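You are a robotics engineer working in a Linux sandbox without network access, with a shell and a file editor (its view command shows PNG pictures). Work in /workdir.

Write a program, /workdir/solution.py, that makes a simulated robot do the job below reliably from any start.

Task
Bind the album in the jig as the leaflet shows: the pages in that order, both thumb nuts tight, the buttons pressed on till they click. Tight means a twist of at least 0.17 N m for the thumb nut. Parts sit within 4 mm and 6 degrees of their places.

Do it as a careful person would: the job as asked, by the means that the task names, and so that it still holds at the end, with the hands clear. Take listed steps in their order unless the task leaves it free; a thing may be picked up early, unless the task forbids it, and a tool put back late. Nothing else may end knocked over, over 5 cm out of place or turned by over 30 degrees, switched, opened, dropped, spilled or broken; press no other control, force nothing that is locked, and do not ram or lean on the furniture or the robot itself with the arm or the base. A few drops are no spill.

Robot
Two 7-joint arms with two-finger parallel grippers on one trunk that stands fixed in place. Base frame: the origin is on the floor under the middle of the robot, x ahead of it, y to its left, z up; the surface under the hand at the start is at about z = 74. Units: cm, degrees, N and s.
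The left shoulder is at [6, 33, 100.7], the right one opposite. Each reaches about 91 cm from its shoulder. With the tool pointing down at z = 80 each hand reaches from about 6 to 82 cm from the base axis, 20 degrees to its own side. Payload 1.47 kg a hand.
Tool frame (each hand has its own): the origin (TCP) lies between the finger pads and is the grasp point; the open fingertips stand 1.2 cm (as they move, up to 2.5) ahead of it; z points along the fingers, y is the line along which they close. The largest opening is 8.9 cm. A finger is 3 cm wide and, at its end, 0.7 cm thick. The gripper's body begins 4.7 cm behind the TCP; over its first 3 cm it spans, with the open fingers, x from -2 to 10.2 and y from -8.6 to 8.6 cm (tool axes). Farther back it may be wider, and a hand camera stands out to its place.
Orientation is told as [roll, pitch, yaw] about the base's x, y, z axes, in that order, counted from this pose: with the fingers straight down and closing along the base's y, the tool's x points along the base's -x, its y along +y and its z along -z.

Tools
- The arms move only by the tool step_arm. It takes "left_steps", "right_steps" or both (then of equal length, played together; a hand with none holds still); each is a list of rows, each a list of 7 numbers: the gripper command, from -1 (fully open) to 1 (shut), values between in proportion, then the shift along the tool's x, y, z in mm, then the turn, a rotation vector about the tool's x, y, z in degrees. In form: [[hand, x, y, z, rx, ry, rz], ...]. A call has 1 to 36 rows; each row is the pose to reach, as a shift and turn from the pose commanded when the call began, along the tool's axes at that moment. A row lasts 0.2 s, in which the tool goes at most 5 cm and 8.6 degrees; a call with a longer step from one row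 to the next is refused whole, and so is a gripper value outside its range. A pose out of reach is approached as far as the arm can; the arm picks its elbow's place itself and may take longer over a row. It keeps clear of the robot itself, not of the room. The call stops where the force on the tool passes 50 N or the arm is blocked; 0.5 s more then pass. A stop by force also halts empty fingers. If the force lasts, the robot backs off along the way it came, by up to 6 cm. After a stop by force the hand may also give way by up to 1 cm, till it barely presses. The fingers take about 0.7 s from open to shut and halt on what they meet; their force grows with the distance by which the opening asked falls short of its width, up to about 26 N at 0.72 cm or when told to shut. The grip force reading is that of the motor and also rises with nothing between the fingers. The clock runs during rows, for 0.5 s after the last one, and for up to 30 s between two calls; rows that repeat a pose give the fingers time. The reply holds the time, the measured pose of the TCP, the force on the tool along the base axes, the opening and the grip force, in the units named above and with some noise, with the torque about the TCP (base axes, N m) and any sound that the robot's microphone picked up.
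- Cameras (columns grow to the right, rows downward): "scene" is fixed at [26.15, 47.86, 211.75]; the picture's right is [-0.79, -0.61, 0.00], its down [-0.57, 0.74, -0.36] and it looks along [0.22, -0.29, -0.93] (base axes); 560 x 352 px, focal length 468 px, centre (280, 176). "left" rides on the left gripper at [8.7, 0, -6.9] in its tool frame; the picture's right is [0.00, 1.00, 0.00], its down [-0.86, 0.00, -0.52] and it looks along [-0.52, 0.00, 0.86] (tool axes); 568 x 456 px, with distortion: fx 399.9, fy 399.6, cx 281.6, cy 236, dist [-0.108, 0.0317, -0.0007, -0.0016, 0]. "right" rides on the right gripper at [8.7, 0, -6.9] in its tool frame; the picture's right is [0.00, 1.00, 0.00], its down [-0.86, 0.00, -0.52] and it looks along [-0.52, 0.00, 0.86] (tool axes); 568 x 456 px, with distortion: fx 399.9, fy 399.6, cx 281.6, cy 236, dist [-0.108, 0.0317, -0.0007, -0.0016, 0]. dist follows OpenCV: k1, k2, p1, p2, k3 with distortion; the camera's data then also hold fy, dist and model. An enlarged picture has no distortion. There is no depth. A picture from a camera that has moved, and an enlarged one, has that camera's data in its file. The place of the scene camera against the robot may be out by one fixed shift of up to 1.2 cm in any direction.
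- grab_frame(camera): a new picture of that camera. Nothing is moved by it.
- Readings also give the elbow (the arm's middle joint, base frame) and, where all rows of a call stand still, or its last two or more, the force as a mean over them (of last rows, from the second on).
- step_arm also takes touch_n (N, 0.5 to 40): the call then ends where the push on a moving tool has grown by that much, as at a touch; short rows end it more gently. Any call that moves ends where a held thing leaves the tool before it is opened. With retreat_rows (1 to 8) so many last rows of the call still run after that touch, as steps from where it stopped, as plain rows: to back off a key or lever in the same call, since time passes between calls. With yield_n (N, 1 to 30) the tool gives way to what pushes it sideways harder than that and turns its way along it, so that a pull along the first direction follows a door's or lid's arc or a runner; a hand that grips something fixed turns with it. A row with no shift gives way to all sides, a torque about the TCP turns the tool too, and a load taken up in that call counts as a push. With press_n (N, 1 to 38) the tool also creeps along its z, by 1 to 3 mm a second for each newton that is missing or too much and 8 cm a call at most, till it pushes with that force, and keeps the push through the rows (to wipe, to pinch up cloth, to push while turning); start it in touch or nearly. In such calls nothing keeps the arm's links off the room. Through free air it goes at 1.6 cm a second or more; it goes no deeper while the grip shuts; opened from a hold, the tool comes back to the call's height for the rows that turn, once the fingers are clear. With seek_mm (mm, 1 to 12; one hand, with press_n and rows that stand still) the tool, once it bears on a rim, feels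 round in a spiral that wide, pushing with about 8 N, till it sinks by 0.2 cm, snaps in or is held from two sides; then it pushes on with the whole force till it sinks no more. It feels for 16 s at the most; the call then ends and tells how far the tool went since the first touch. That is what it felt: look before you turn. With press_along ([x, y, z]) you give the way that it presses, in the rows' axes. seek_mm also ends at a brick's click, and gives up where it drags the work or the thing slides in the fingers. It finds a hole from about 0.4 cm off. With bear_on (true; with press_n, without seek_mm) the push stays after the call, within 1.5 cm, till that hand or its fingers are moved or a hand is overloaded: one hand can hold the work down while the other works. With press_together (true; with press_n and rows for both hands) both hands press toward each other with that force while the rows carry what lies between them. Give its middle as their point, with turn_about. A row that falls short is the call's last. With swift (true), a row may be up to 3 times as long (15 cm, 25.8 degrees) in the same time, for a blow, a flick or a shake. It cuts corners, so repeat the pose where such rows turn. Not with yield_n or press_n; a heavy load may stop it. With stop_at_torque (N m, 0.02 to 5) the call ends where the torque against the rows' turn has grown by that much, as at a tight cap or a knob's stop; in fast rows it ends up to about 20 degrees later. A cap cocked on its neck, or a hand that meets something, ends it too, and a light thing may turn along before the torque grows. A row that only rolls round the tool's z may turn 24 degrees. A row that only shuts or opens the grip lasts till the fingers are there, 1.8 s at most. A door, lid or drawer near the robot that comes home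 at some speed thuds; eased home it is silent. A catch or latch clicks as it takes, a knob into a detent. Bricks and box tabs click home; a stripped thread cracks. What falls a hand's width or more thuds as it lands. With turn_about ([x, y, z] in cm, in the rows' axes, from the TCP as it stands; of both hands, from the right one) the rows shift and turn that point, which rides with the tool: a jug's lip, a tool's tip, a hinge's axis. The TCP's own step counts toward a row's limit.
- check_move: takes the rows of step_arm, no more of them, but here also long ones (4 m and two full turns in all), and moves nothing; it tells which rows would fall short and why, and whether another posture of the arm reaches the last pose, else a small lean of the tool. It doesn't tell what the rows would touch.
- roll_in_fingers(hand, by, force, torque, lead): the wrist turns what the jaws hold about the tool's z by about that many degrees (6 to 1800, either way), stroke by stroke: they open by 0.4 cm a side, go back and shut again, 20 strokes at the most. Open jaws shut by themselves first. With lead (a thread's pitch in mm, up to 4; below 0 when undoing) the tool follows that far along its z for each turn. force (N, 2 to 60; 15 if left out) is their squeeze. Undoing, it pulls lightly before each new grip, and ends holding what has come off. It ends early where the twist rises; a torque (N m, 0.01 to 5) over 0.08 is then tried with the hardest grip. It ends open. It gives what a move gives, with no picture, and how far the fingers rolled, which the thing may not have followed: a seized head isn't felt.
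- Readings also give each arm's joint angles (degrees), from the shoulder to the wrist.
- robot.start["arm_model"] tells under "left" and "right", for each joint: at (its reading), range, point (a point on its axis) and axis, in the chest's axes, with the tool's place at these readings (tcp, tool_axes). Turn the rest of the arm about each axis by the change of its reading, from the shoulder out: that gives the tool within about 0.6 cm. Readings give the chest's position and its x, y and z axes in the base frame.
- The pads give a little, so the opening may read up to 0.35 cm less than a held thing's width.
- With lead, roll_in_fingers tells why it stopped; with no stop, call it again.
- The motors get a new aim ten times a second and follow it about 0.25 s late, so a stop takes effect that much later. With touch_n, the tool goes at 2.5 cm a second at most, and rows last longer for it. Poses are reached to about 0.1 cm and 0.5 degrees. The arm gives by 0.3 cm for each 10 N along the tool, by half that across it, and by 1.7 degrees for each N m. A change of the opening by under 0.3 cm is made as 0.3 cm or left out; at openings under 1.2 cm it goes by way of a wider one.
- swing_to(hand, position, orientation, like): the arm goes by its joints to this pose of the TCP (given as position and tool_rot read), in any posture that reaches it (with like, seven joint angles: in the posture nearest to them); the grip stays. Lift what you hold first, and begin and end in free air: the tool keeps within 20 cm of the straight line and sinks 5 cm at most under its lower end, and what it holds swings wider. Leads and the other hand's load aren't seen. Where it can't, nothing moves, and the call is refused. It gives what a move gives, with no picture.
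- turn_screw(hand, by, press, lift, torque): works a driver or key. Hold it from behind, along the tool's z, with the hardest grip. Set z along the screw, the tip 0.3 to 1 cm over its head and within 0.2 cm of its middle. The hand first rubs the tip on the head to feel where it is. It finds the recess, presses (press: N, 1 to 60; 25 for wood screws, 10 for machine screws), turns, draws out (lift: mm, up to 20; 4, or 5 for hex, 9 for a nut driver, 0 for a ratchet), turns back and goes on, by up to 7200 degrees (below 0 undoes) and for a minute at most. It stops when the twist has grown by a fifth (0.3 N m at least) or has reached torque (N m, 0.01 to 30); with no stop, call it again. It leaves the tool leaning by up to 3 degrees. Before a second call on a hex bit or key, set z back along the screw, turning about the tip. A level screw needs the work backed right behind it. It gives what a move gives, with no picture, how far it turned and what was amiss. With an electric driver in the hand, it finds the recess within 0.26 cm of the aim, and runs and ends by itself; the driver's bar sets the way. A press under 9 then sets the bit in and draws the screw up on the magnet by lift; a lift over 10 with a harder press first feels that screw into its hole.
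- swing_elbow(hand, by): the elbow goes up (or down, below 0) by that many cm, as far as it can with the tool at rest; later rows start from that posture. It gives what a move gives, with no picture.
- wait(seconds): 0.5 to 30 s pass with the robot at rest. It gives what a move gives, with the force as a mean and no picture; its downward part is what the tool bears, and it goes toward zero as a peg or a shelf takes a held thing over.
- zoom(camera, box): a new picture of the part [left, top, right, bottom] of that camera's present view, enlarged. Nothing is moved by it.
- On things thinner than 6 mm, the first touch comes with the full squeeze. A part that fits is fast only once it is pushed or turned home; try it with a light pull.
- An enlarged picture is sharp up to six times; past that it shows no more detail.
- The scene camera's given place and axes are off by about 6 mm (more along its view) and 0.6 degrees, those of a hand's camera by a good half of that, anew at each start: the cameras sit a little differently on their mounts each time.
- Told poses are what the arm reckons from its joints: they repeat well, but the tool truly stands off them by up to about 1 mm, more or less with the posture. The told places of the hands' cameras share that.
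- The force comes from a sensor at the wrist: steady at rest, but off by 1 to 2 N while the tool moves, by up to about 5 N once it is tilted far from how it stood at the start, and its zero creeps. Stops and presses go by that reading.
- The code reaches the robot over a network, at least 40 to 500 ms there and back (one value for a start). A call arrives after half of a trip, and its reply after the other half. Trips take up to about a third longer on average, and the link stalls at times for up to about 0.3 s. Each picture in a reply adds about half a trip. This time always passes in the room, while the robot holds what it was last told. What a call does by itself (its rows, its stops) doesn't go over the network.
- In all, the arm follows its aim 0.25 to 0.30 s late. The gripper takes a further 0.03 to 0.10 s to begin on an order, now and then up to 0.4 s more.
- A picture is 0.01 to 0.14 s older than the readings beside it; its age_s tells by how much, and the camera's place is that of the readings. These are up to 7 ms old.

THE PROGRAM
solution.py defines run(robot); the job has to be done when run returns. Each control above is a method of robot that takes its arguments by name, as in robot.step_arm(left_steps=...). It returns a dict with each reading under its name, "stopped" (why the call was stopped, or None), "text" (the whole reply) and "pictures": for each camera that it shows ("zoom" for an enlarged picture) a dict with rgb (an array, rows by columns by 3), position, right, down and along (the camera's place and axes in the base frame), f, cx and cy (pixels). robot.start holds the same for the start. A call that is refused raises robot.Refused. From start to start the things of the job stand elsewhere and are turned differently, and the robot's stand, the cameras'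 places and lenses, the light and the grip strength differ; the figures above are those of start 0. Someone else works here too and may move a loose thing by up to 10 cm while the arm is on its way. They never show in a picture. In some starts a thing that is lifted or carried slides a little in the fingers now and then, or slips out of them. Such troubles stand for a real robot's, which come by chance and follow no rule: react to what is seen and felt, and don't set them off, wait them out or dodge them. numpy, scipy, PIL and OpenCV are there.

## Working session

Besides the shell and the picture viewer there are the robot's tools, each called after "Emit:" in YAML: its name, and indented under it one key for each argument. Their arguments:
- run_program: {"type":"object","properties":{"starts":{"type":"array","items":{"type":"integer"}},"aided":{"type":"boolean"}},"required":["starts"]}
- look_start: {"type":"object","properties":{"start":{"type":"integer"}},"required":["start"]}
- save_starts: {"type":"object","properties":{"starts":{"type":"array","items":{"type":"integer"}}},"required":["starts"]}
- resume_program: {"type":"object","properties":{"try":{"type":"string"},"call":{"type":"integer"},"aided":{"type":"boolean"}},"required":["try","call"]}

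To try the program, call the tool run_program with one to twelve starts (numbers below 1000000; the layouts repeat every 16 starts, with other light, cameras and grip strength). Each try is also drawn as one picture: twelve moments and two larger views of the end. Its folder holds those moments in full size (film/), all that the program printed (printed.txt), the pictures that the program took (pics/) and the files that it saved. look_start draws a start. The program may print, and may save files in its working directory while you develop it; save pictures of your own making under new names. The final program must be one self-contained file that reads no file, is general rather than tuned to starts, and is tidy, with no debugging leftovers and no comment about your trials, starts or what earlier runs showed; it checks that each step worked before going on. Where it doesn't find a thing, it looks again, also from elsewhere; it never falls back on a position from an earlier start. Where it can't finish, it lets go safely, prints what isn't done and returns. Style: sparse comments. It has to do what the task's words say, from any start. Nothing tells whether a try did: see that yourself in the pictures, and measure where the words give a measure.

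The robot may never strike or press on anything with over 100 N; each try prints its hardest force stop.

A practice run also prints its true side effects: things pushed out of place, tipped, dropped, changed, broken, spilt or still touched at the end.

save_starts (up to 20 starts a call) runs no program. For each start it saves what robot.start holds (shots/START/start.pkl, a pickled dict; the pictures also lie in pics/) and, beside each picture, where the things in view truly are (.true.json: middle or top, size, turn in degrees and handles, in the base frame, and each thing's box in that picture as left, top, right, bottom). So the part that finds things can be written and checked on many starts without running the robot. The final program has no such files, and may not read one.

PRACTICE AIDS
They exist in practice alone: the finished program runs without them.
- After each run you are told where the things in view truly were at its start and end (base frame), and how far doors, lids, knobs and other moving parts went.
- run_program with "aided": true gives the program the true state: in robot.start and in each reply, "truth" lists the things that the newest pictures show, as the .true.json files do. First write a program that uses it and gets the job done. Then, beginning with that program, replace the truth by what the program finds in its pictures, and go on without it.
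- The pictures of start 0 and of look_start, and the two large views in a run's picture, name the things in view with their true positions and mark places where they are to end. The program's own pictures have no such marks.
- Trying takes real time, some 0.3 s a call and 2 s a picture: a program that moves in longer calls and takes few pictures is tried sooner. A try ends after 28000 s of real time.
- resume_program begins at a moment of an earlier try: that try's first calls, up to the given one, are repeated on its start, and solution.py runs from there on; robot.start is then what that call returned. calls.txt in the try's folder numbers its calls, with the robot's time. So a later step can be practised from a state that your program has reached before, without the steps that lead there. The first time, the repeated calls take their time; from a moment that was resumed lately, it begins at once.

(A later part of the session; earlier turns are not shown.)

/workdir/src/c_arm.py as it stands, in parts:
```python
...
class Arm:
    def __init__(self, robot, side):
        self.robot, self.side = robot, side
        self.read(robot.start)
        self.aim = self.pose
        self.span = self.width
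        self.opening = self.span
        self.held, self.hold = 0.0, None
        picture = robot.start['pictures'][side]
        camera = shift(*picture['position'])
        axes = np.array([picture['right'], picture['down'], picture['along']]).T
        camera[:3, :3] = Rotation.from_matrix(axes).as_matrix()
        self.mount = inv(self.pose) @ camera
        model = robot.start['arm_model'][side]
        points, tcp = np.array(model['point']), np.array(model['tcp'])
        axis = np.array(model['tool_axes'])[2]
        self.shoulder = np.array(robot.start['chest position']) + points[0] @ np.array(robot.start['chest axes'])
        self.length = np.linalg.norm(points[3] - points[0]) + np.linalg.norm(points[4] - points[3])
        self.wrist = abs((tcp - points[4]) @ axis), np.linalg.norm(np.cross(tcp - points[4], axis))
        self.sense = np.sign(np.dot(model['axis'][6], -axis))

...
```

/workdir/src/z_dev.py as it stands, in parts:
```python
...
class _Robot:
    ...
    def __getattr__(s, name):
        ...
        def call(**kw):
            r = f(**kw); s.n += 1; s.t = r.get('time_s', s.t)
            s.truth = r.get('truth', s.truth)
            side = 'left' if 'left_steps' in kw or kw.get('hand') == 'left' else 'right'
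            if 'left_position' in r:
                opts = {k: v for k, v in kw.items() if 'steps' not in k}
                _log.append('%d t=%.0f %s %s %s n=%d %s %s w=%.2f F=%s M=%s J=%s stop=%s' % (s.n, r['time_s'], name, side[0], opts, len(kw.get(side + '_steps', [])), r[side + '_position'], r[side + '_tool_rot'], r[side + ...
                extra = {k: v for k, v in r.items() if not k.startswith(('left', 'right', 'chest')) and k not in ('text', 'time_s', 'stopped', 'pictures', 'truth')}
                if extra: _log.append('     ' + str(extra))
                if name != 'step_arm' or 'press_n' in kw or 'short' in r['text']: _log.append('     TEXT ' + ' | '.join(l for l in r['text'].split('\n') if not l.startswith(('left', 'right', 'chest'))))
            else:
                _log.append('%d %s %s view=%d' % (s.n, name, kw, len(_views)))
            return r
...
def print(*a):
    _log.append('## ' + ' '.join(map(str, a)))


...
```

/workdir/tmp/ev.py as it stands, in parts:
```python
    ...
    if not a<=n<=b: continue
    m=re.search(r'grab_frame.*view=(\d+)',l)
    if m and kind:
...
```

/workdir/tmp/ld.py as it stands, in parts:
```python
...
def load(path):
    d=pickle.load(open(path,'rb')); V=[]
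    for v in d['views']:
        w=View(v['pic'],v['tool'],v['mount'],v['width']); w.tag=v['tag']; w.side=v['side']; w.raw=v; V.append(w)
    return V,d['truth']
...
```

View /workdir/runs/037_start187/film.png

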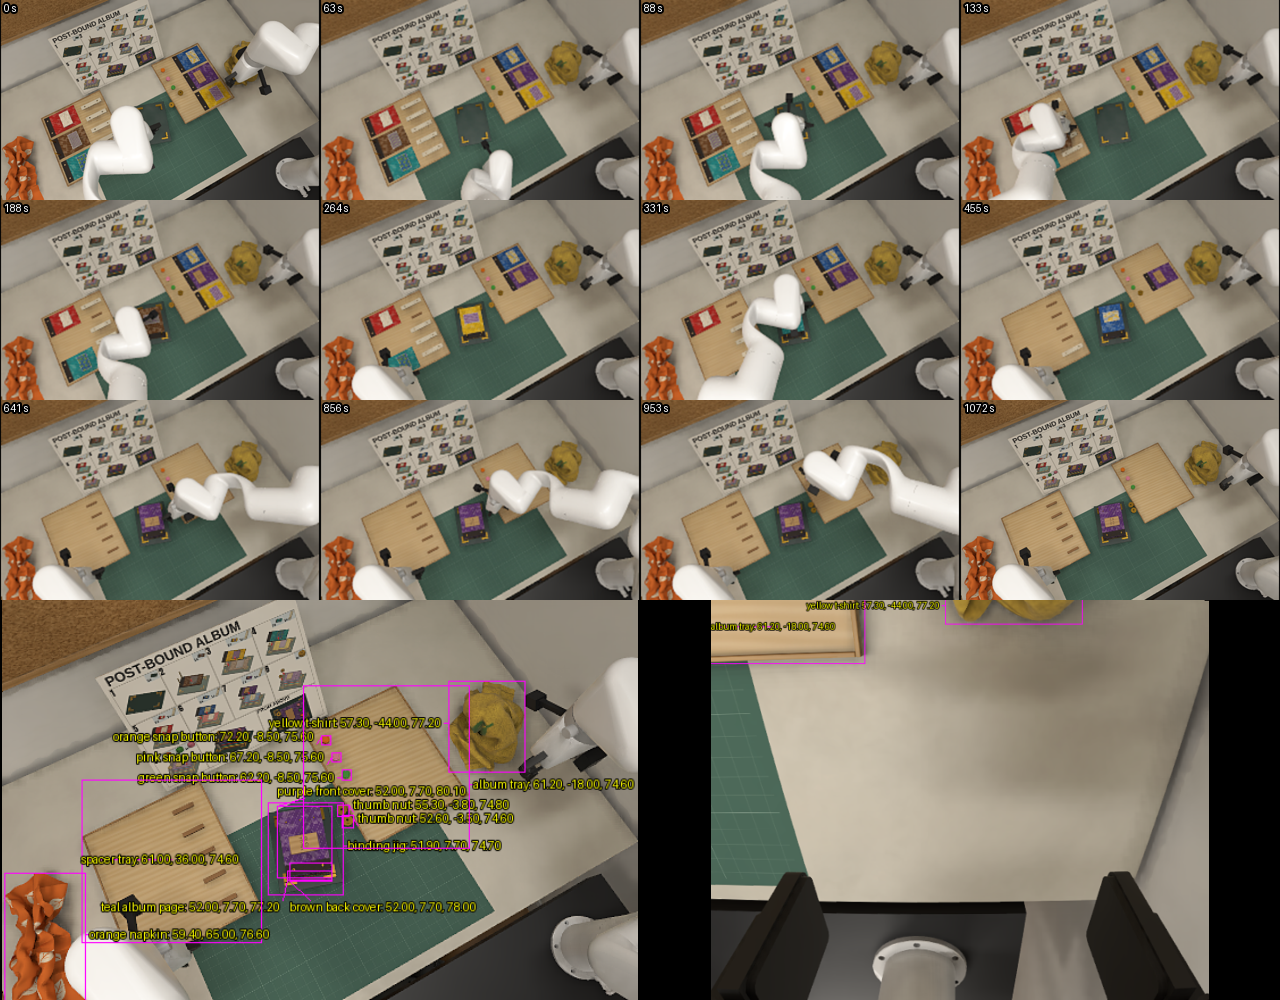

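View /workdir/runs/037_start183/film.png

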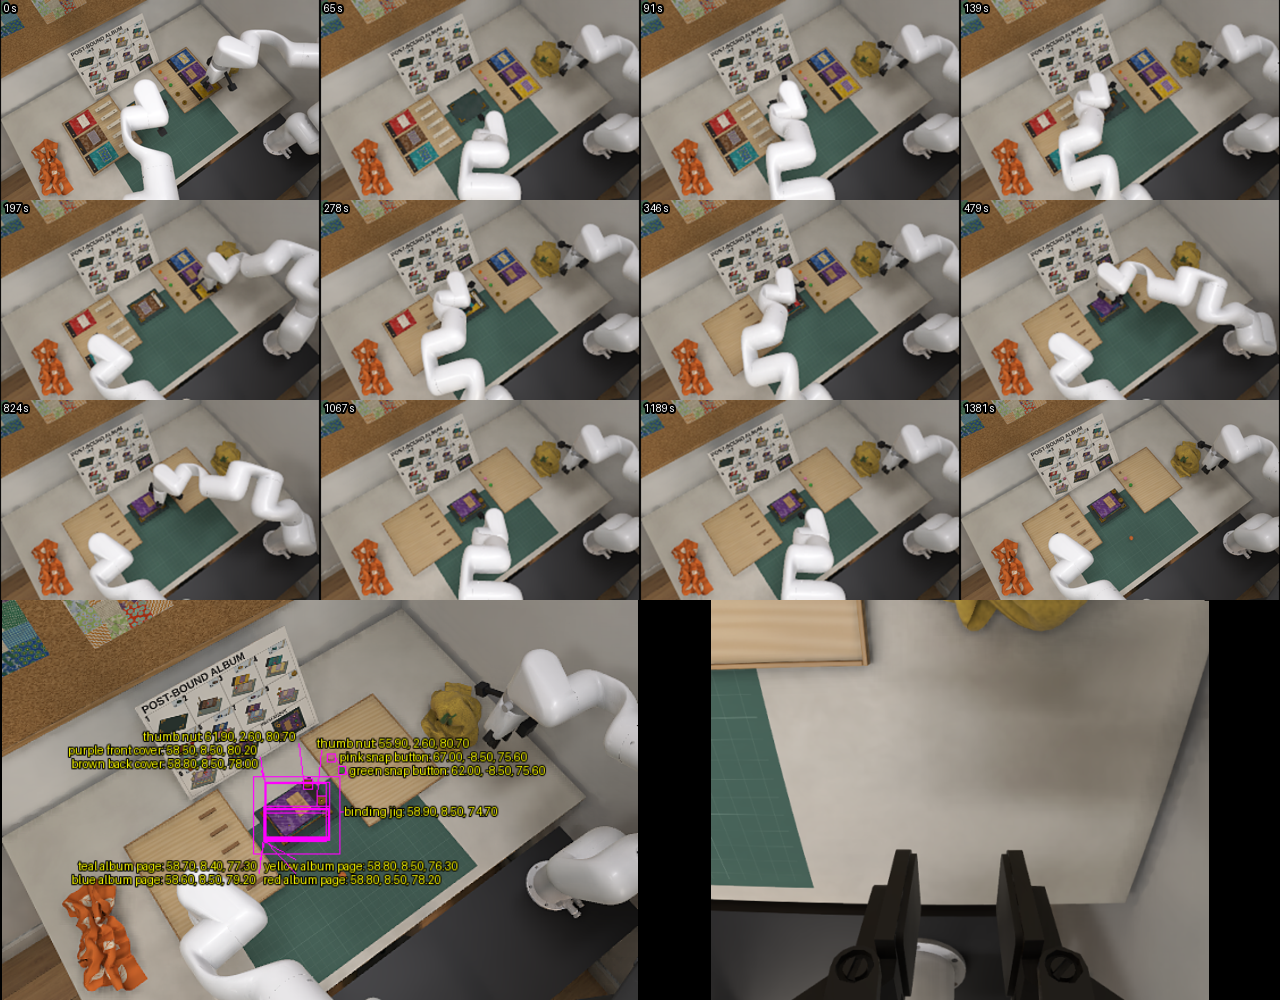

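```bash
cd /workdir && ls runs/037_start187/pics | tail -4; cat runs/037_start187/pics/$(ls runs/037_start187/pics | grep json | tail -1); echo; cat > tmp/mp.py <<'EOF'
import sys,glob,json,cv2,numpy as np
run,a,b,cols,sc,out=sys.argv[1],int(sys.argv[2]),int(sys.argv[3]),int(sys.argv[4]),float(sys.argv[5]),sys.argv[6]
calls=[l.split() for l in open(f'runs/{run}/calls.txt')]
grabs=[c for c in calls if c[-1]=='grab_frame']
pics=sorted(p for p in glob.glob(f'runs/{run}/pics/*.png') if not p.split('/')[-1].startswith('000'))
print(len(grabs),len(pics)); ims=[]
for c,p in zip(grabs,pics):
    if a<=int(c[0])<=b:
        im=cv2.resize(cv2.imread(p),None,fx=sc,fy=sc,interpolation=cv2.INTER_AREA); j=json.load(open(p[:-3]+'json'))
        cv2.putText(im,'%s %s %s'%(c[0],p.split('/')[-1][:5],np.round(j['position']).astype(int).tolist()),(3,13),0,.42,(0,255,255),1); ims.append(im)
H,W=ims[0].shape[:2]; M=np.zeros(((len(ims)+cols-1)//cols*H,cols*W,3),np.uint8)
for k,i in enumerate(ims): M[k//cols*H:k//cols*H+H,k%cols*W:k%cols*W+W]=i
cv2.imwrite(out,M)
EOF
python3 tmp/mp.py 037_start187 295 470 7 0.45 tmp/a.png; python3 tmp/mp.py 037_start183 350 530 7 0.45 tmp/b.png; python3 tmp/mp.py 037_start186 290 380 6 0.45 tmp/c.png; awk '$1>=345{printf "%s:%s ",$1,substr($4,1,5)}' runs/037_start183/calls.txt; echo; echo;  awk '$1>=285{printf "%s:%s:%s ",$1,$2,substr($4,1,5)}' runs/037_start186/calls.txt;  echo; echo;  awk '$1>=285&&$1<352{printf "%s:%s:%s ",$1,$2,substr($4,1,5)}' runs/037_start187/calls.txt
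```

```text
511_left.json
511_left.png
515_left.json
515_left.png
{"position": [59.97, -6.03, 88.11], "right": [-0.2911, -0.9567, -0.0036], "down": [-0.8192, 0.2474, 0.5174], "along": [-0.4941, 0.1535, -0.8558], "f": 399.9, "cx": 281.6, "cy": 236.0, "fy": 399.6, "dist": [-0.108, 0.0317, -0.0007, -0.0016, 0], "model": "radial", "age_s": 0.029}
120 120
108 108
88 88
345:step_ 346:step_ 347:step_ 348:grab_ 349:step_ 350:step_ 351:step_ 352:step_ 353:step_ 354:step_ 355:step_ 356:grab_ 357:step_ 358:grab_ 359:step_ 360:grab_ 361:swing 362:step_ 363:grab_ 364:step_ 365:grab_ 366:step_ 367:step_ 368:step_ 369:step_ 370:grab_ 371:step_ 372:step_ 373:step_ 374:step_ 375:step_ 376:step_ 377:step_ 378:step_ 379:step_ 380:step_ 381:grab_ 382:step_ 383:grab_ 384:step_ 385:step_ 386:step_ 387:step_ 388:grab_ 389:step_ 390:step_ 391:step_ 392:step_ 393:step_ 394:step_ 395:step_ 396:step_ 397:step_ 398:step_ 399:step_ 400:grab_ 401:step_ 402:grab_ 403:step_ 404:step_ 405:step_ 406:step_ 407:grab_ 408:step_ 409:step_ 410:step_ 411:step_ 412:step_ 413:step_ 414:step_ 415:step_ 416:step_ 417:step_ 418:grab_ 419:step_ 420:grab_ 421:step_ 422:step_ 423:step_ 424:step_ 425:grab_ 426:step_ 427:step_ 428:step_ 429:step_ 430:step_ 431:step_ 432:step_ 433:step_ 434:step_ 435:step_ 436:grab_ 437:step_ 438:grab_ 439:step_ 440:step_ 441:step_ 442:step_ 443:grab_ 444:step_ 445:step_ 446:step_ 447:step_ 448:step_ 449:step_ 450:step_ 451:step_ 452:step_ 453:step_ 454:grab_ 455:step_ 456:grab_ 457:step_ 458:step_ 459:step_ 460:step_ 461:step_ 462:grab_ 463:step_ 464:step_ 465:step_ 466:step_ 467:step_ 468:step_ 469:step_ 470:step_ 471:step_ 472:grab_ 473:step_ 474:grab_ 475:step_ 476:step_ 477:step_ 478:step_ 479:step_ 480:grab_ 481:step_ 482:step_ 483:step_ 484:step_ 485:step_ 486:step_ 487:grab_ 488:step_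 489:grab_ 490:step_ 491:grab_ 492:step_ 493:grab_ 494:step_ 495:grab_ 496:step_ 497:step_ 498:step_ 499:step_ 500:grab_ 501:step_ 502:step_ 503:step_ 504:step_ 505:step_ 506:step_ 507:step_ 508:step_ 509:step_ 510:step_ 511:grab_ 512:step_ 513:grab_ 514:step_ 515:step_ 516:step_ 517:step_ 518:grab_ 519:step_ 520:step_ 521:step_ 522:step_ 523:step_ 524:step_ 525:step_ 526:step_ 527:step_ 528:swing 529:step_ 

285:560.5:step_ 286:620.7:roll_ 287:621.5:step_ 288:622.3:step_ 289:656.3:roll_ 290:657.1:step_ 291:658.3:step_ 292:658.4:grab_ 293:659.6:swing 294:662.0:swing 295:663.9:step_ 296:663.9:grab_ 297:666.5:step_ 298:666.6:grab_ 299:669.4:step_ 300:670.6:step_ 301:671.9:step_ 302:672.9:step_ 303:676.1:step_ 304:676.2:grab_ 305:687.6:swing 306:688.9:step_ 307:689.0:grab_ 308:695.4:step_ 309:695.5:grab_ 310:700.2:step_ 311:702.0:step_ 312:703.1:step_ 313:705.3:step_ 314:708.1:step_ 315:709.1:step_ 316:710.4:step_ 317:713.2:step_ 318:713.3:grab_ 319:719.6:step_ 320:719.7:grab_ 321:725.0:step_ 322:726.1:step_ 323:727.1:step_ 324:729.3:step_ 325:732.2:step_ 326:732.2:grab_ 327:744.3:step_ 328:744.4:grab_ 329:755.0:step_ 330:755.1:grab_ 331:764.4:swing 332:766.4:step_ 333:766.5:grab_ 334:775.1:swing 335:777.1:step_ 336:779.1:swing 337:780.3:step_ 338:780.4:grab_ 339:787.3:swing 340:789.6:swing 341:791.6:step_ 342:791.6:grab_ 343:799.5:swing 344:800.7:step_ 345:800.8:grab_ 346:807.9:swing 347:809.1:step_ 348:809.2:grab_ 349:817.8:swing 350:819.8:step_ 351:822.8:swing 352:824.8:step_ 353:824.8:grab_ 354:831.7:swing 355:833.1:swing 356:834.3:step_ 357:834.4:grab_ 358:842.2:swing 359:843.5:step_ 360:844.7:swing 361:845.9:step_ 362:846.0:grab_ 363:853.8:swing 364:855.0:step_ 365:855.1:grab_ 366:863.5:swing 367:865.5:step_ 368:868.0:swing 369:870.0:step_ 370:870.1:grab_ 371:878.0:swing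 372:879.2:step_ 373:879.3:grab_ 374:887.6:swing 375:889.6:step_ 376:891.7:swing 377:893.0:step_ 378:893.0:grab_ 379:901.3:swing 380:902.5:step_ 

285:517.4:step_ 286:517.5:grab_ 287:519.7:step_ 288:520.6:step_ 289:520.7:grab_ 290:523.6:step_ 291:524.9:step_ 292:526.0:step_ 293:528.1:step_ 294:529.3:step_ 295:530.3:swing 296:532.2:swing 297:533.5:step_ 298:536.2:swing 299:538.8:step_ 300:539.0:grab_ 301:548.3:step_ 302:548.4:grab_ 303:554.9:step_ 304:555.1:grab_ 305:561.4:step_ 306:561.5:grab_ 307:564.7:step_ 308:564.9:grab_ 309:571.4:step_ 310:571.6:grab_ 311:577.9:step_ 312:578.0:grab_ 313:580.8:step_ 314:581.8:swing 315:584.3:swing 316:586.4:step_ 317:589.3:swing 318:591.2:step_ 319:591.3:grab_ 320:604.8:step_ 321:605.0:grab_ 322:611.9:step_ 323:612.0:grab_ 324:618.8:step_ 325:622.2:step_ 326:623.3:step_ 327:624.4:step_ 328:625.4:step_ 329:628.3:step_ 330:628.5:grab_ 331:641.3:step_ 332:641.4:grab_ 333:648.0:step_ 334:648.2:grab_ 335:655.1:step_ 336:655.2:grab_ 337:661.9:step_ 338:662.0:grab_ 339:669.3:step_ 340:670.4:step_ 341:672.5:step_ 342:672.6:grab_ 343:684.3:swing 344:685.5:step_ 345:685.7:grab_ 346:692.2:step_ 347:692.4:grab_ 348:700.0:step_ 349:701.1:step_ 350:704.2:step_ 351:704.4:grab_ 
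```

View /workdir/tmp/a.png

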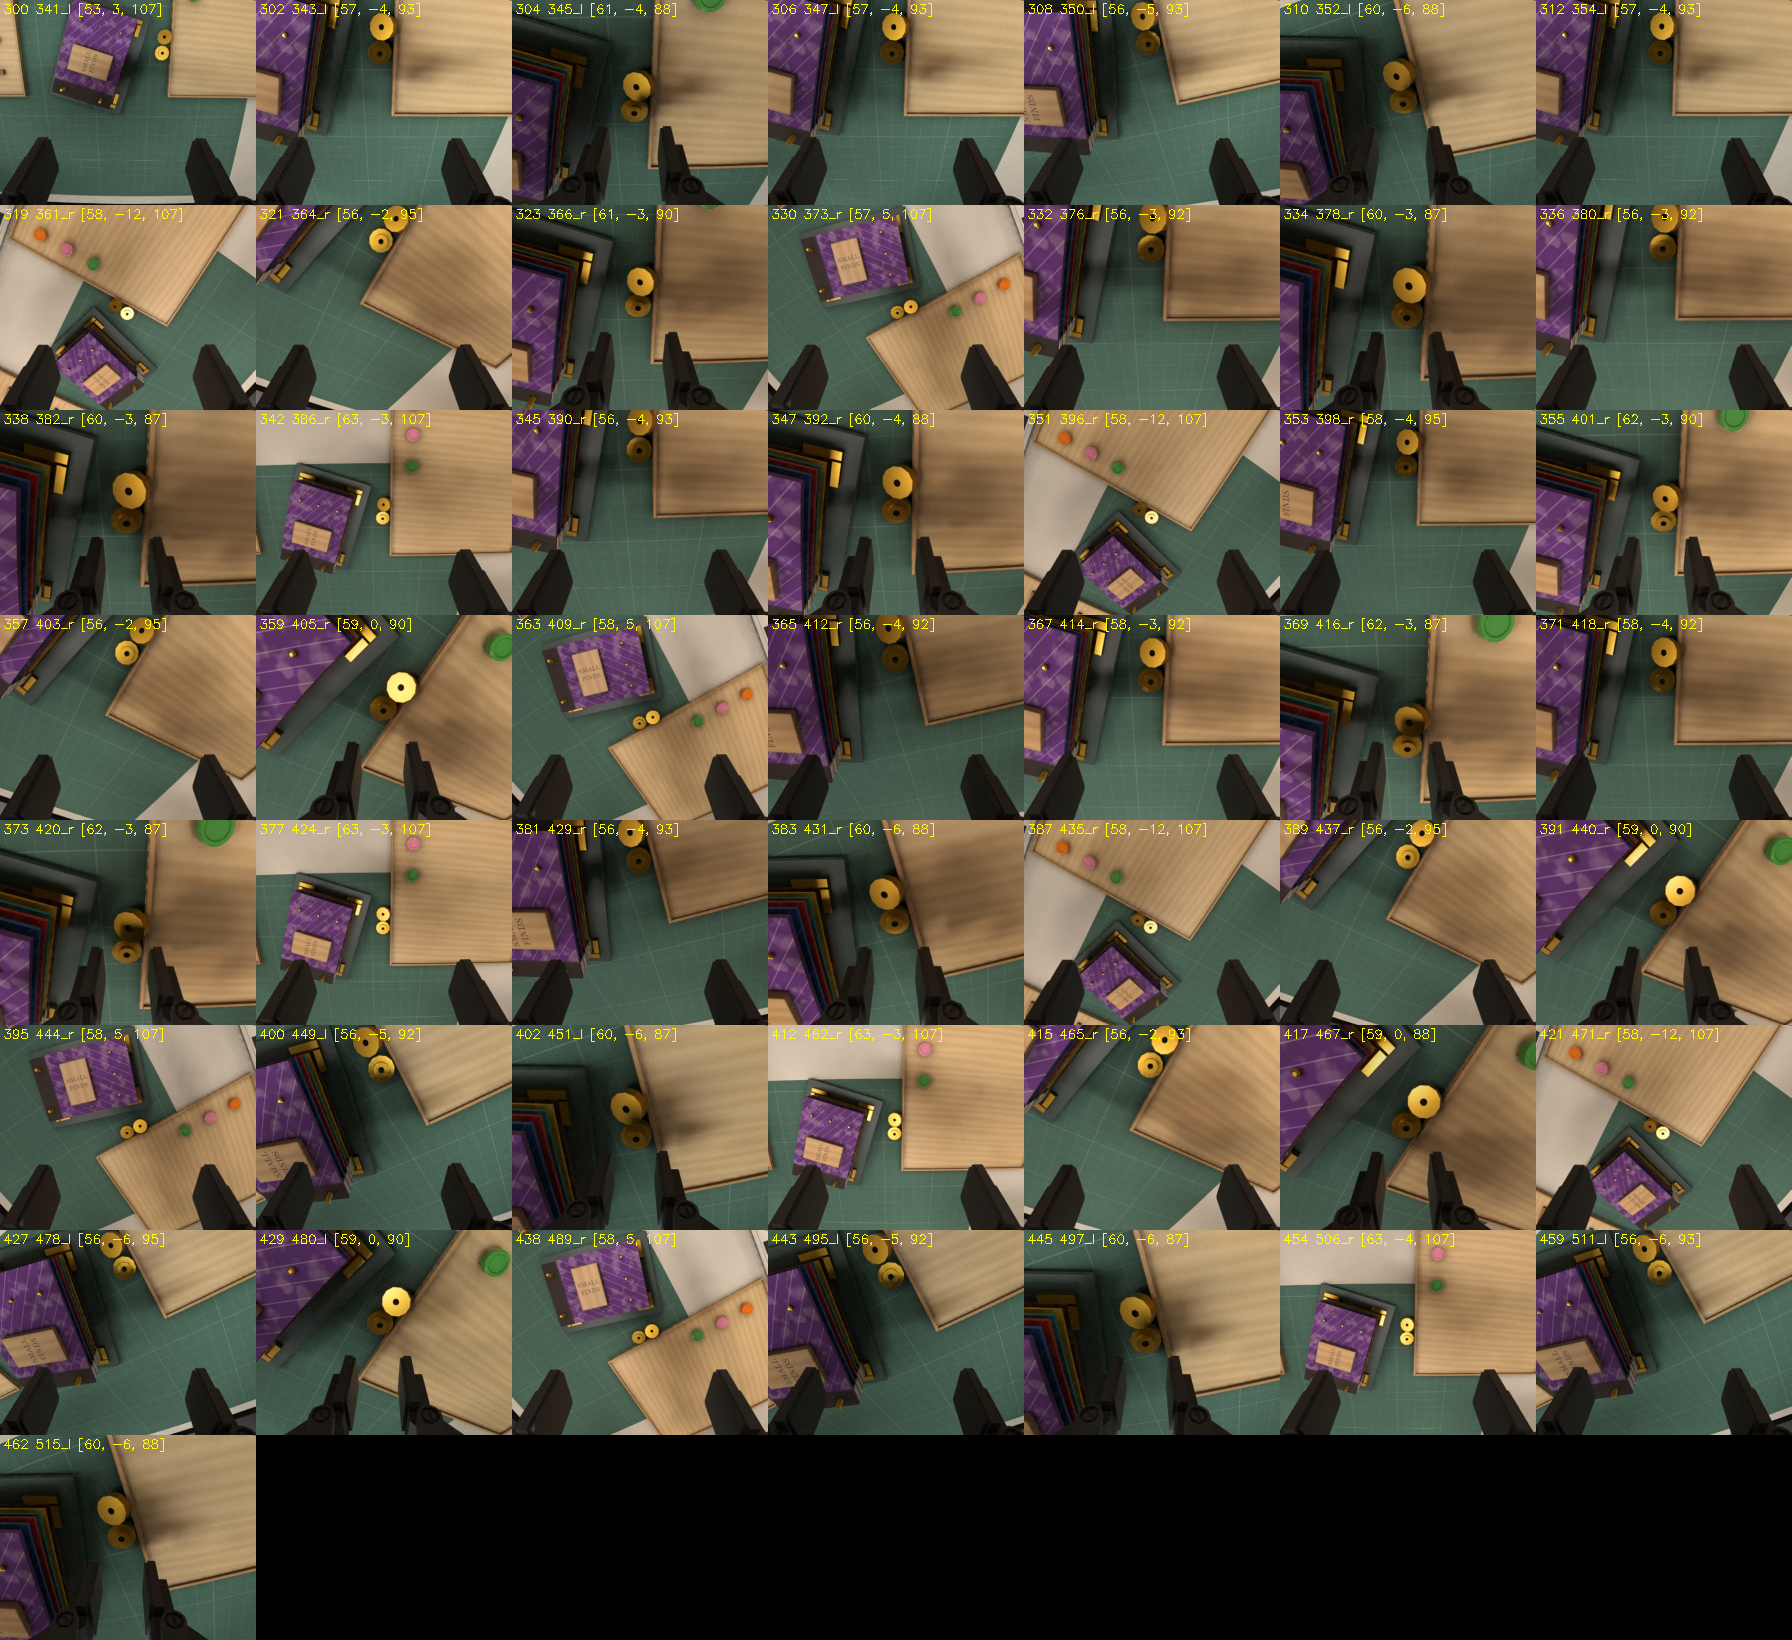

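View /workdir/tmp/b.png

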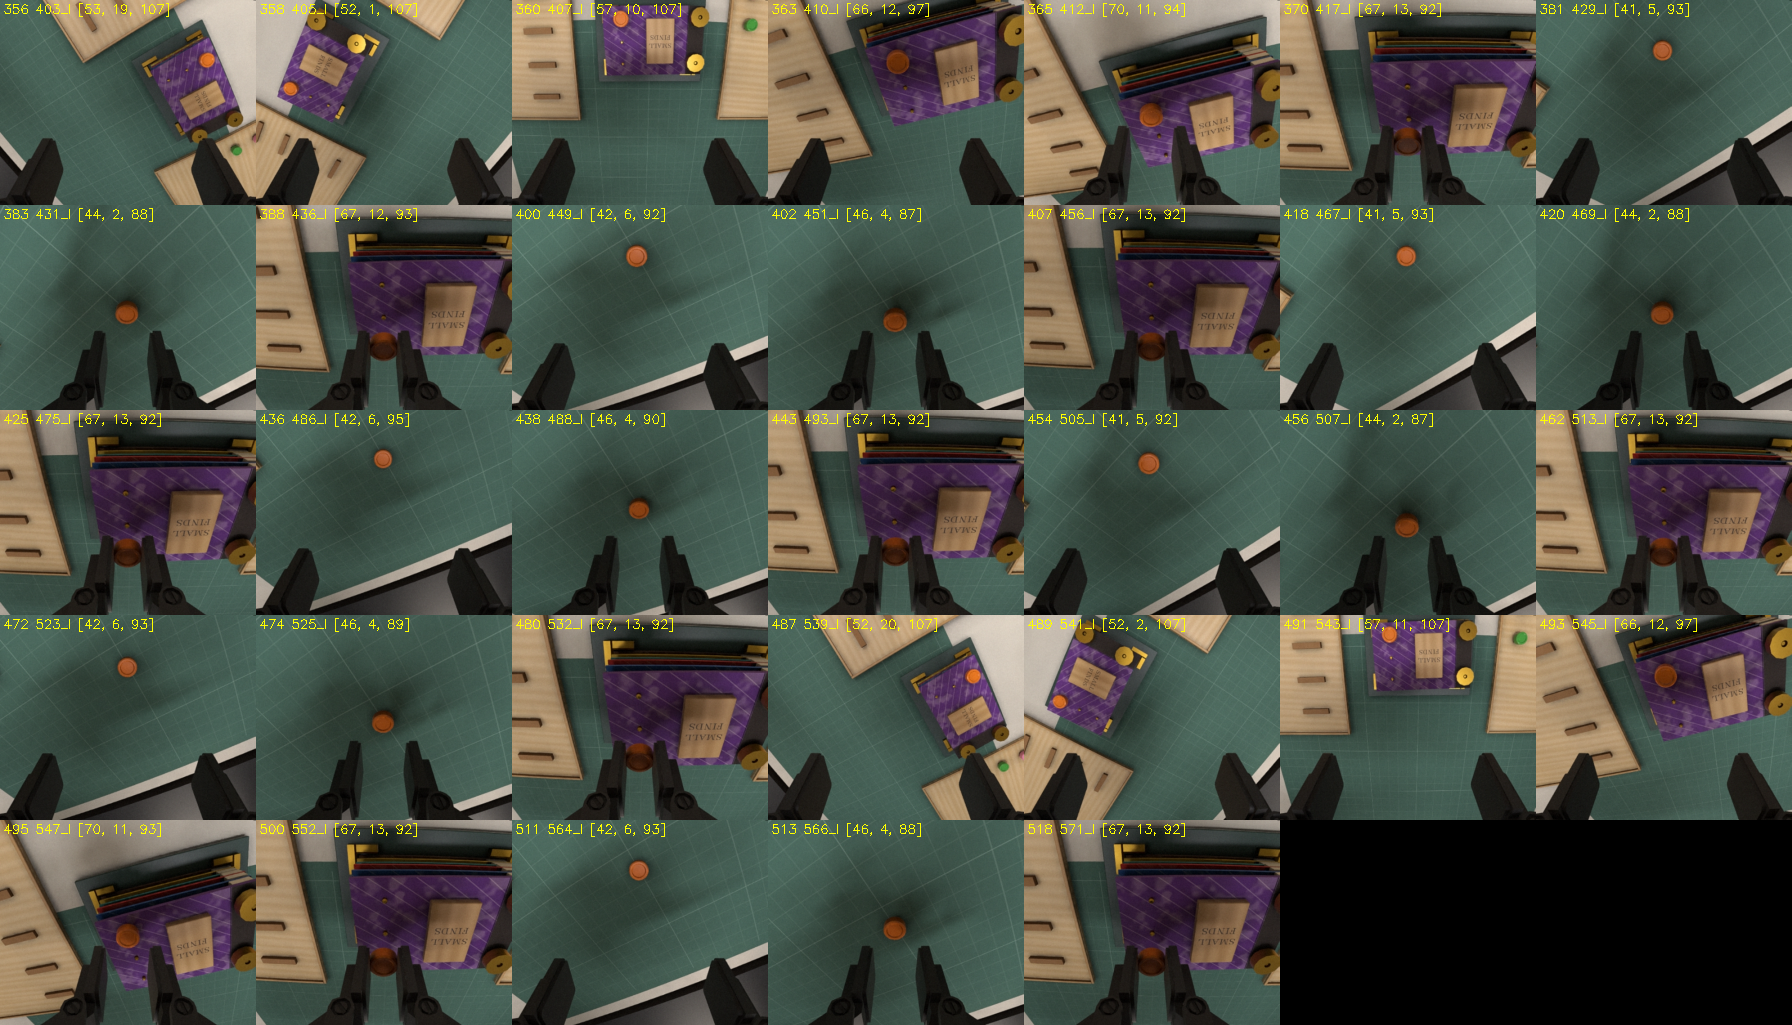

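View /workdir/tmp/c.png

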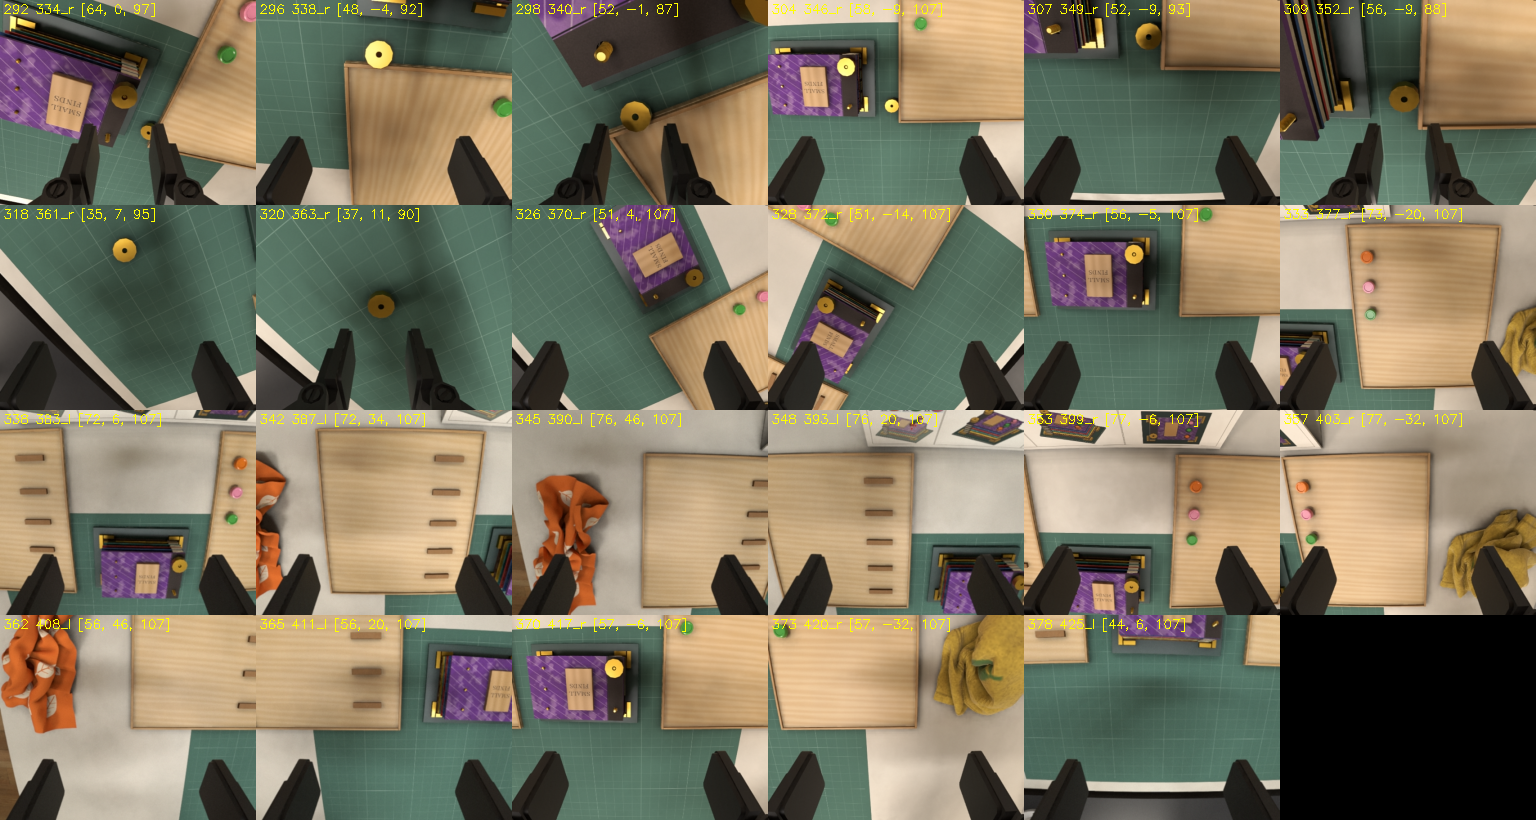

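```bash
cd /workdir; awk '$1>=335&&$1<=425{printf "%s:%.1f:%s ",$1,$2-p,substr($4,1,2)} {p=$2}' runs/037_start183/calls.txt; echo; cat src/z_dev.py; python3 tmp/mp.py 037_start183 325 356 5 0.6 tmp/b.png
```

```text
335:1.6:st 336:1.0:sw 337:2.3:sw 338:1.4:st 339:1.7:sw 340:1.8:st 341:0.2:gr 342:5.2:st 343:0.2:gr 344:3.7:st 345:1.1:st 346:1.2:st 347:2.5:st 348:0.2:gr 349:3.3:st 350:2.1:st 351:2.7:st 352:1.8:st 353:0.9:st 354:2.0:st 355:3.4:st 356:0.2:gr 357:10.6:st 358:0.2:gr 359:8.5:st 360:0.2:gr 361:7.2:sw 362:1.5:st 363:0.2:gr 364:6.7:st 365:0.2:gr 366:5.8:st 367:1.1:st 368:1.2:st 369:1.5:st 370:0.2:gr 371:3.1:st 372:2.1:st 373:2.8:st 374:1.7:st 375:2.5:st 376:1.0:st 377:2.6:st 378:1.1:st 379:1.4:st 380:2.5:st 381:0.1:gr 382:7.7:st 383:0.2:gr 384:6.1:st 385:1.2:st 386:1.2:st 387:2.5:st 388:0.2:gr 389:3.2:st 390:1.9:st 391:2.8:st 392:1.7:st 393:0.9:st 394:2.6:st 395:1.4:st 396:2.5:st 397:1.1:st 398:1.4:st 399:2.0:st 400:0.2:gr 401:7.8:st 402:0.1:gr 403:5.6:st 404:1.1:st 405:1.2:st 406:2.5:st 407:0.2:gr 408:3.2:st 409:2.0:st 410:2.8:st 411:1.7:st 412:2.6:st 413:1.0:st 414:3.3:st 415:1.1:st 416:1.4:st 417:2.4:st 418:0.4:gr 419:7.7:st 420:0.2:gr 421:6.1:st 422:1.1:st 423:1.2:st 424:2.7:st 425:0.2:gr 


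import pickle, time, traceback, sys
_run = globals().get("_run", run)
_views, _fits, _log = [], [], []


class _Robot:
    def __init__(s, robot):
        s._r = robot; s.start = robot.start; s.Refused = robot.Refused; s.n = s.t = 0; s.truth = robot.start.get('truth')
    def __getattr__(s, name):
        f = getattr(s._r, name)
        def call(**kw):
            r = f(**kw); s.n += 1; s.t = r.get('time_s', s.t)
            s.truth = r.get('truth', s.truth)
            side = 'left' if 'left_steps' in kw or kw.get('hand') == 'left' else 'right'
            if 'left_position' in r:
                opts = {k: v for k, v in kw.items() if 'steps' not in k}
                _log.append('%d t=%.0f %s %s %s n=%d %s %s w=%.2f F=%s M=%s J=%s stop=%s' % (s.n, r['time_s'], name, side[0], opts, len(kw.get(side + '_steps', [])), r[side + '_position'], r[side + '_tool_rot'], r[side + '_width'], r[side + '_ft_force'], r[side + '_torque'], [round(j) for j in r[side + '_joint angles']], r['stopped']))
                extra = {k: v for k, v in r.items() if not k.startswith(('left', 'right', 'chest')) and k not in ('text', 'time_s', 'stopped', 'pictures', 'truth')}
                if extra: _log.append('     ' + str(extra))
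                if name != 'step_arm' or 'press_n' in kw or 'short' in r['text']: _log.append('     TEXT ' + ' | '.join(l for l in r['text'].split('\n') if not l.startswith(('left', 'right', 'chest'))))
            else:
                _log.append('%d %s %s view=%d' % (s.n, name, kw, len(_views)))
            return r
        return call


_look = Arm.look
def _look2(self):
    got = {}
    self.catch_up()
    grab = self.robot.grab_frame
    class R:
        def grab_frame(s, **kw):
            r = grab(**kw); got['pic'] = r['pictures'][self.side]; return r
        def __getattr__(s, name): return getattr(robot, name)
    robot, self.robot = self.robot, R()
    try: v = _look(self)
    finally: self.robot = robot
    v.index = len(_views)
    pic = dict(got['pic']); pic['rgb'] = np.array(pic['rgb'], np.uint8)
    f = sys._getframe(1)
    _views.append(dict(pic=pic, tool=v.tool, mount=self.mount, width=self.width, side=self.side, tag=f.f_code.co_name + '<' + f.f_back.f_code.co_name, truth=robot.truth, call=robot.n, fits={}))
    return v
Arm.look = _look2

def _fmt(v):
    if isinstance(v, Part): return v.name.split()[0] + ('' if v.proper is v else '/' + type(v).__name__)
    if isinstance(v, Arm): return v.side[0]
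    if isinstance(v, View): return 'v%d' % v.index
    if isinstance(v, np.ndarray) and v.shape == (4, 4):
        W = v @ DOWN if v[2, 2] < -0.5 else v
        return '<%.2f %.2f %.2f y%.1f t%.1f>' % (*W[:3, 3], yaw_of(W), tilt_of(W))
    if isinstance(v, np.ndarray): return str(np.round(v, 2).tolist())
    if isinstance(v, (list, tuple)): return '(' + ','.join(map(_fmt, v[:6])) + ')'
    if isinstance(v, (float, np.floating)): return '%.2f' % v
    return str(v)


def _keep(view, part, T, q):
    if hasattr(view, 'index'):
        _views[view.index]['fits'][part.name] = dict(T=T, q=q, posture=type(part).__name__, foot=getattr(part, 'foot', None), sides=getattr(part, 'sides', None))


def _trace(owner, name, enter=None, leave=None):
    f = getattr(owner, name)
    def g(self, *a, **k):
        if enter: _log.append('## > %s %s' % (name, _fmt(enter(self, *a))))
        try:
            r = f(self, *a, **k)
        except (Amiss, Blocked, Slipped, Stuck) as e:
            if not hasattr(e, 'told'):
                e.told = True; tb = traceback.extract_tb(e.__traceback__)[-1]
                _log.append('## !! %s %s in %s:%d (%s) hold=%s' % (type(e).__name__, e, tb.name, tb.lineno, name, _fmt(self.arm.hold) if getattr(self, 'arm', None) else ''))
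                _events.append('%s:%s@%d' % (_state[0], tb.name, _state[1].n))
            raise
        if leave: _log.append('## < %s %s' % (name, _fmt(leave(self, r, *a))))
        return r
    setattr(owner, name, g)


_events, _state = [], ['', None]
_best_fit = best_fit
def best_fit(view, part, T, *a):
    q, P = _best_fit(view, part, T, *a); _keep(view, part, P, q)
    _log.append('##   fit %s %s q=%.2f d=%s' % (_fmt(view), _fmt(part), q, _fmt(offset(np.eye(4), inv(T) @ P))))
    return q, P


def _recognised(b, r, view, part, T):
    if r: _keep(view, r[0], r[1], 0)
    return [view, *r, view.support(*r)] if r else [view, part, None, sight(view, part, T, b.table)]


def _installing(b, part, seats):
    _state[0] = '%d%s' % (len(b.fitted), _fmt(part))
    _log.append('## STATE ' + repr(dict(step=len(b.fitted), table=float(b.table), anchor=b.anchor.tolist(), album=b.album.tolist(), side=b.arm.side,
        mounts=[a.mount.tolist() for a in b.arms], places={p.name: [T.tolist() for T in v] for p, v in b.places.items()}, fitted=[T.tolist() for _, T in b.fitted])))
    return [len(b.fitted), part]


_trace(Binder, 'install', _installing)
_trace(Binder, 'survey', None, lambda b, r: ' '.join('%s:%d' % (_fmt(p), len(v)) for p, v in b.places.items()))
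_trace(Binder, 'feel_table', None, lambda b, r, arm: b.table)
_trace(Binder, 'calibrate', lambda b, arm: _state.append(arm.mount) or arm, lambda b, r, arm: offset(_state[-1], arm.mount))
_trace(Binder, 'find_jig', None, lambda b, r: b.anchor)
_trace(Binder, 'search', None, lambda b, r, part, near: [part, near, r])
_trace(Binder, 'recognise', None, _recognised)
_trace(Binder, 'take', None, lambda b, r: [b.arm, r, b.arm.width, offset(np.eye(4), b.part.grasp() @ b.arm.hold)])
_trace(Binder, 'put_down', lambda b, *a: b.part, lambda b, r, *a: b.spot)
_trace(Binder, 'find_album', None, lambda b, r, *a: offset(b.anchor, b.album))
_trace(Binder, 'look_at_load', None, lambda b, r: offset(np.eye(4), b.part.grasp() @ b.arm.hold))
_trace(Binder, 'check', None, lambda b, r, seat: offset(b.album @ seat, b.spot))
_trace(Arm, 'press', None, lambda a, r, f: [r, f, a.pose, a.force])
_trace(Binder, 'turn_up', lambda b: b.part)
_trace(Binder, 'tighten', lambda b, s: '')
for _n in ('fit_part', 'prepare', 'clear_off'): _trace(Binder, _n)
_trace(Arm, 'sink', None, lambda a, r, T, end, *x: [r, 'to', end, offset(T, a.pose)[[0, 1, 3, 4, 5]], a.force])
_trace(Arm, 'roll', None, lambda a, r, by: [r, a.pose])

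_print = print
def print(*a):
    _log.append('## ' + ' '.join(map(str, a)))


def run(robot):
    t0 = time.time()
    r = _state[1] = _Robot(robot)
    try:
        _run(r)
    except Exception:
        _log.append('## ' + traceback.format_exc()); _print(traceback.format_exc()[-400:])
    finally:
        pickle.dump(dict(views=_views, truth=robot.start.get('truth')), open('data.pkl', 'wb'))
        open('log.txt', 'w').write('\n'.join(_log) + '\n')
        _print('calls', r.n, 'real %.0f s' % (time.time() - t0), '|', 'sim %s' % r.t, ' '.join(_events), *[l for l in _log if l.startswith('## Stopped')])
108 108
```

View /workdir/tmp/b.png

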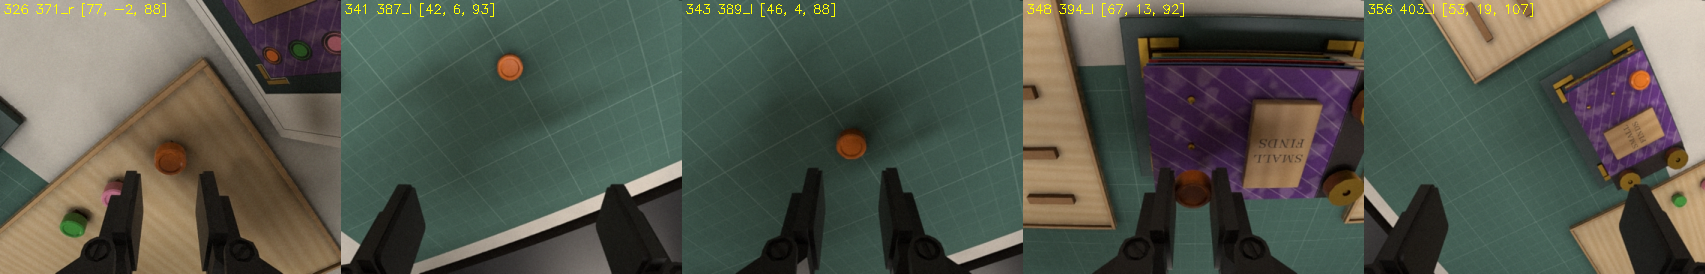

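Emit:
save_starts:
  starts: [183,187,186]

```text
shots/183: start.pkl, pics/000_scene.true.json, pics/000_right.true.json, pics/000_left.true.json
shots/187: start.pkl, pics/000_scene.true.json, pics/000_right.true.json, pics/000_left.true.json
shots/186: start.pkl, pics/000_scene.true.json, pics/000_right.true.json, pics/000_left.true.json
```

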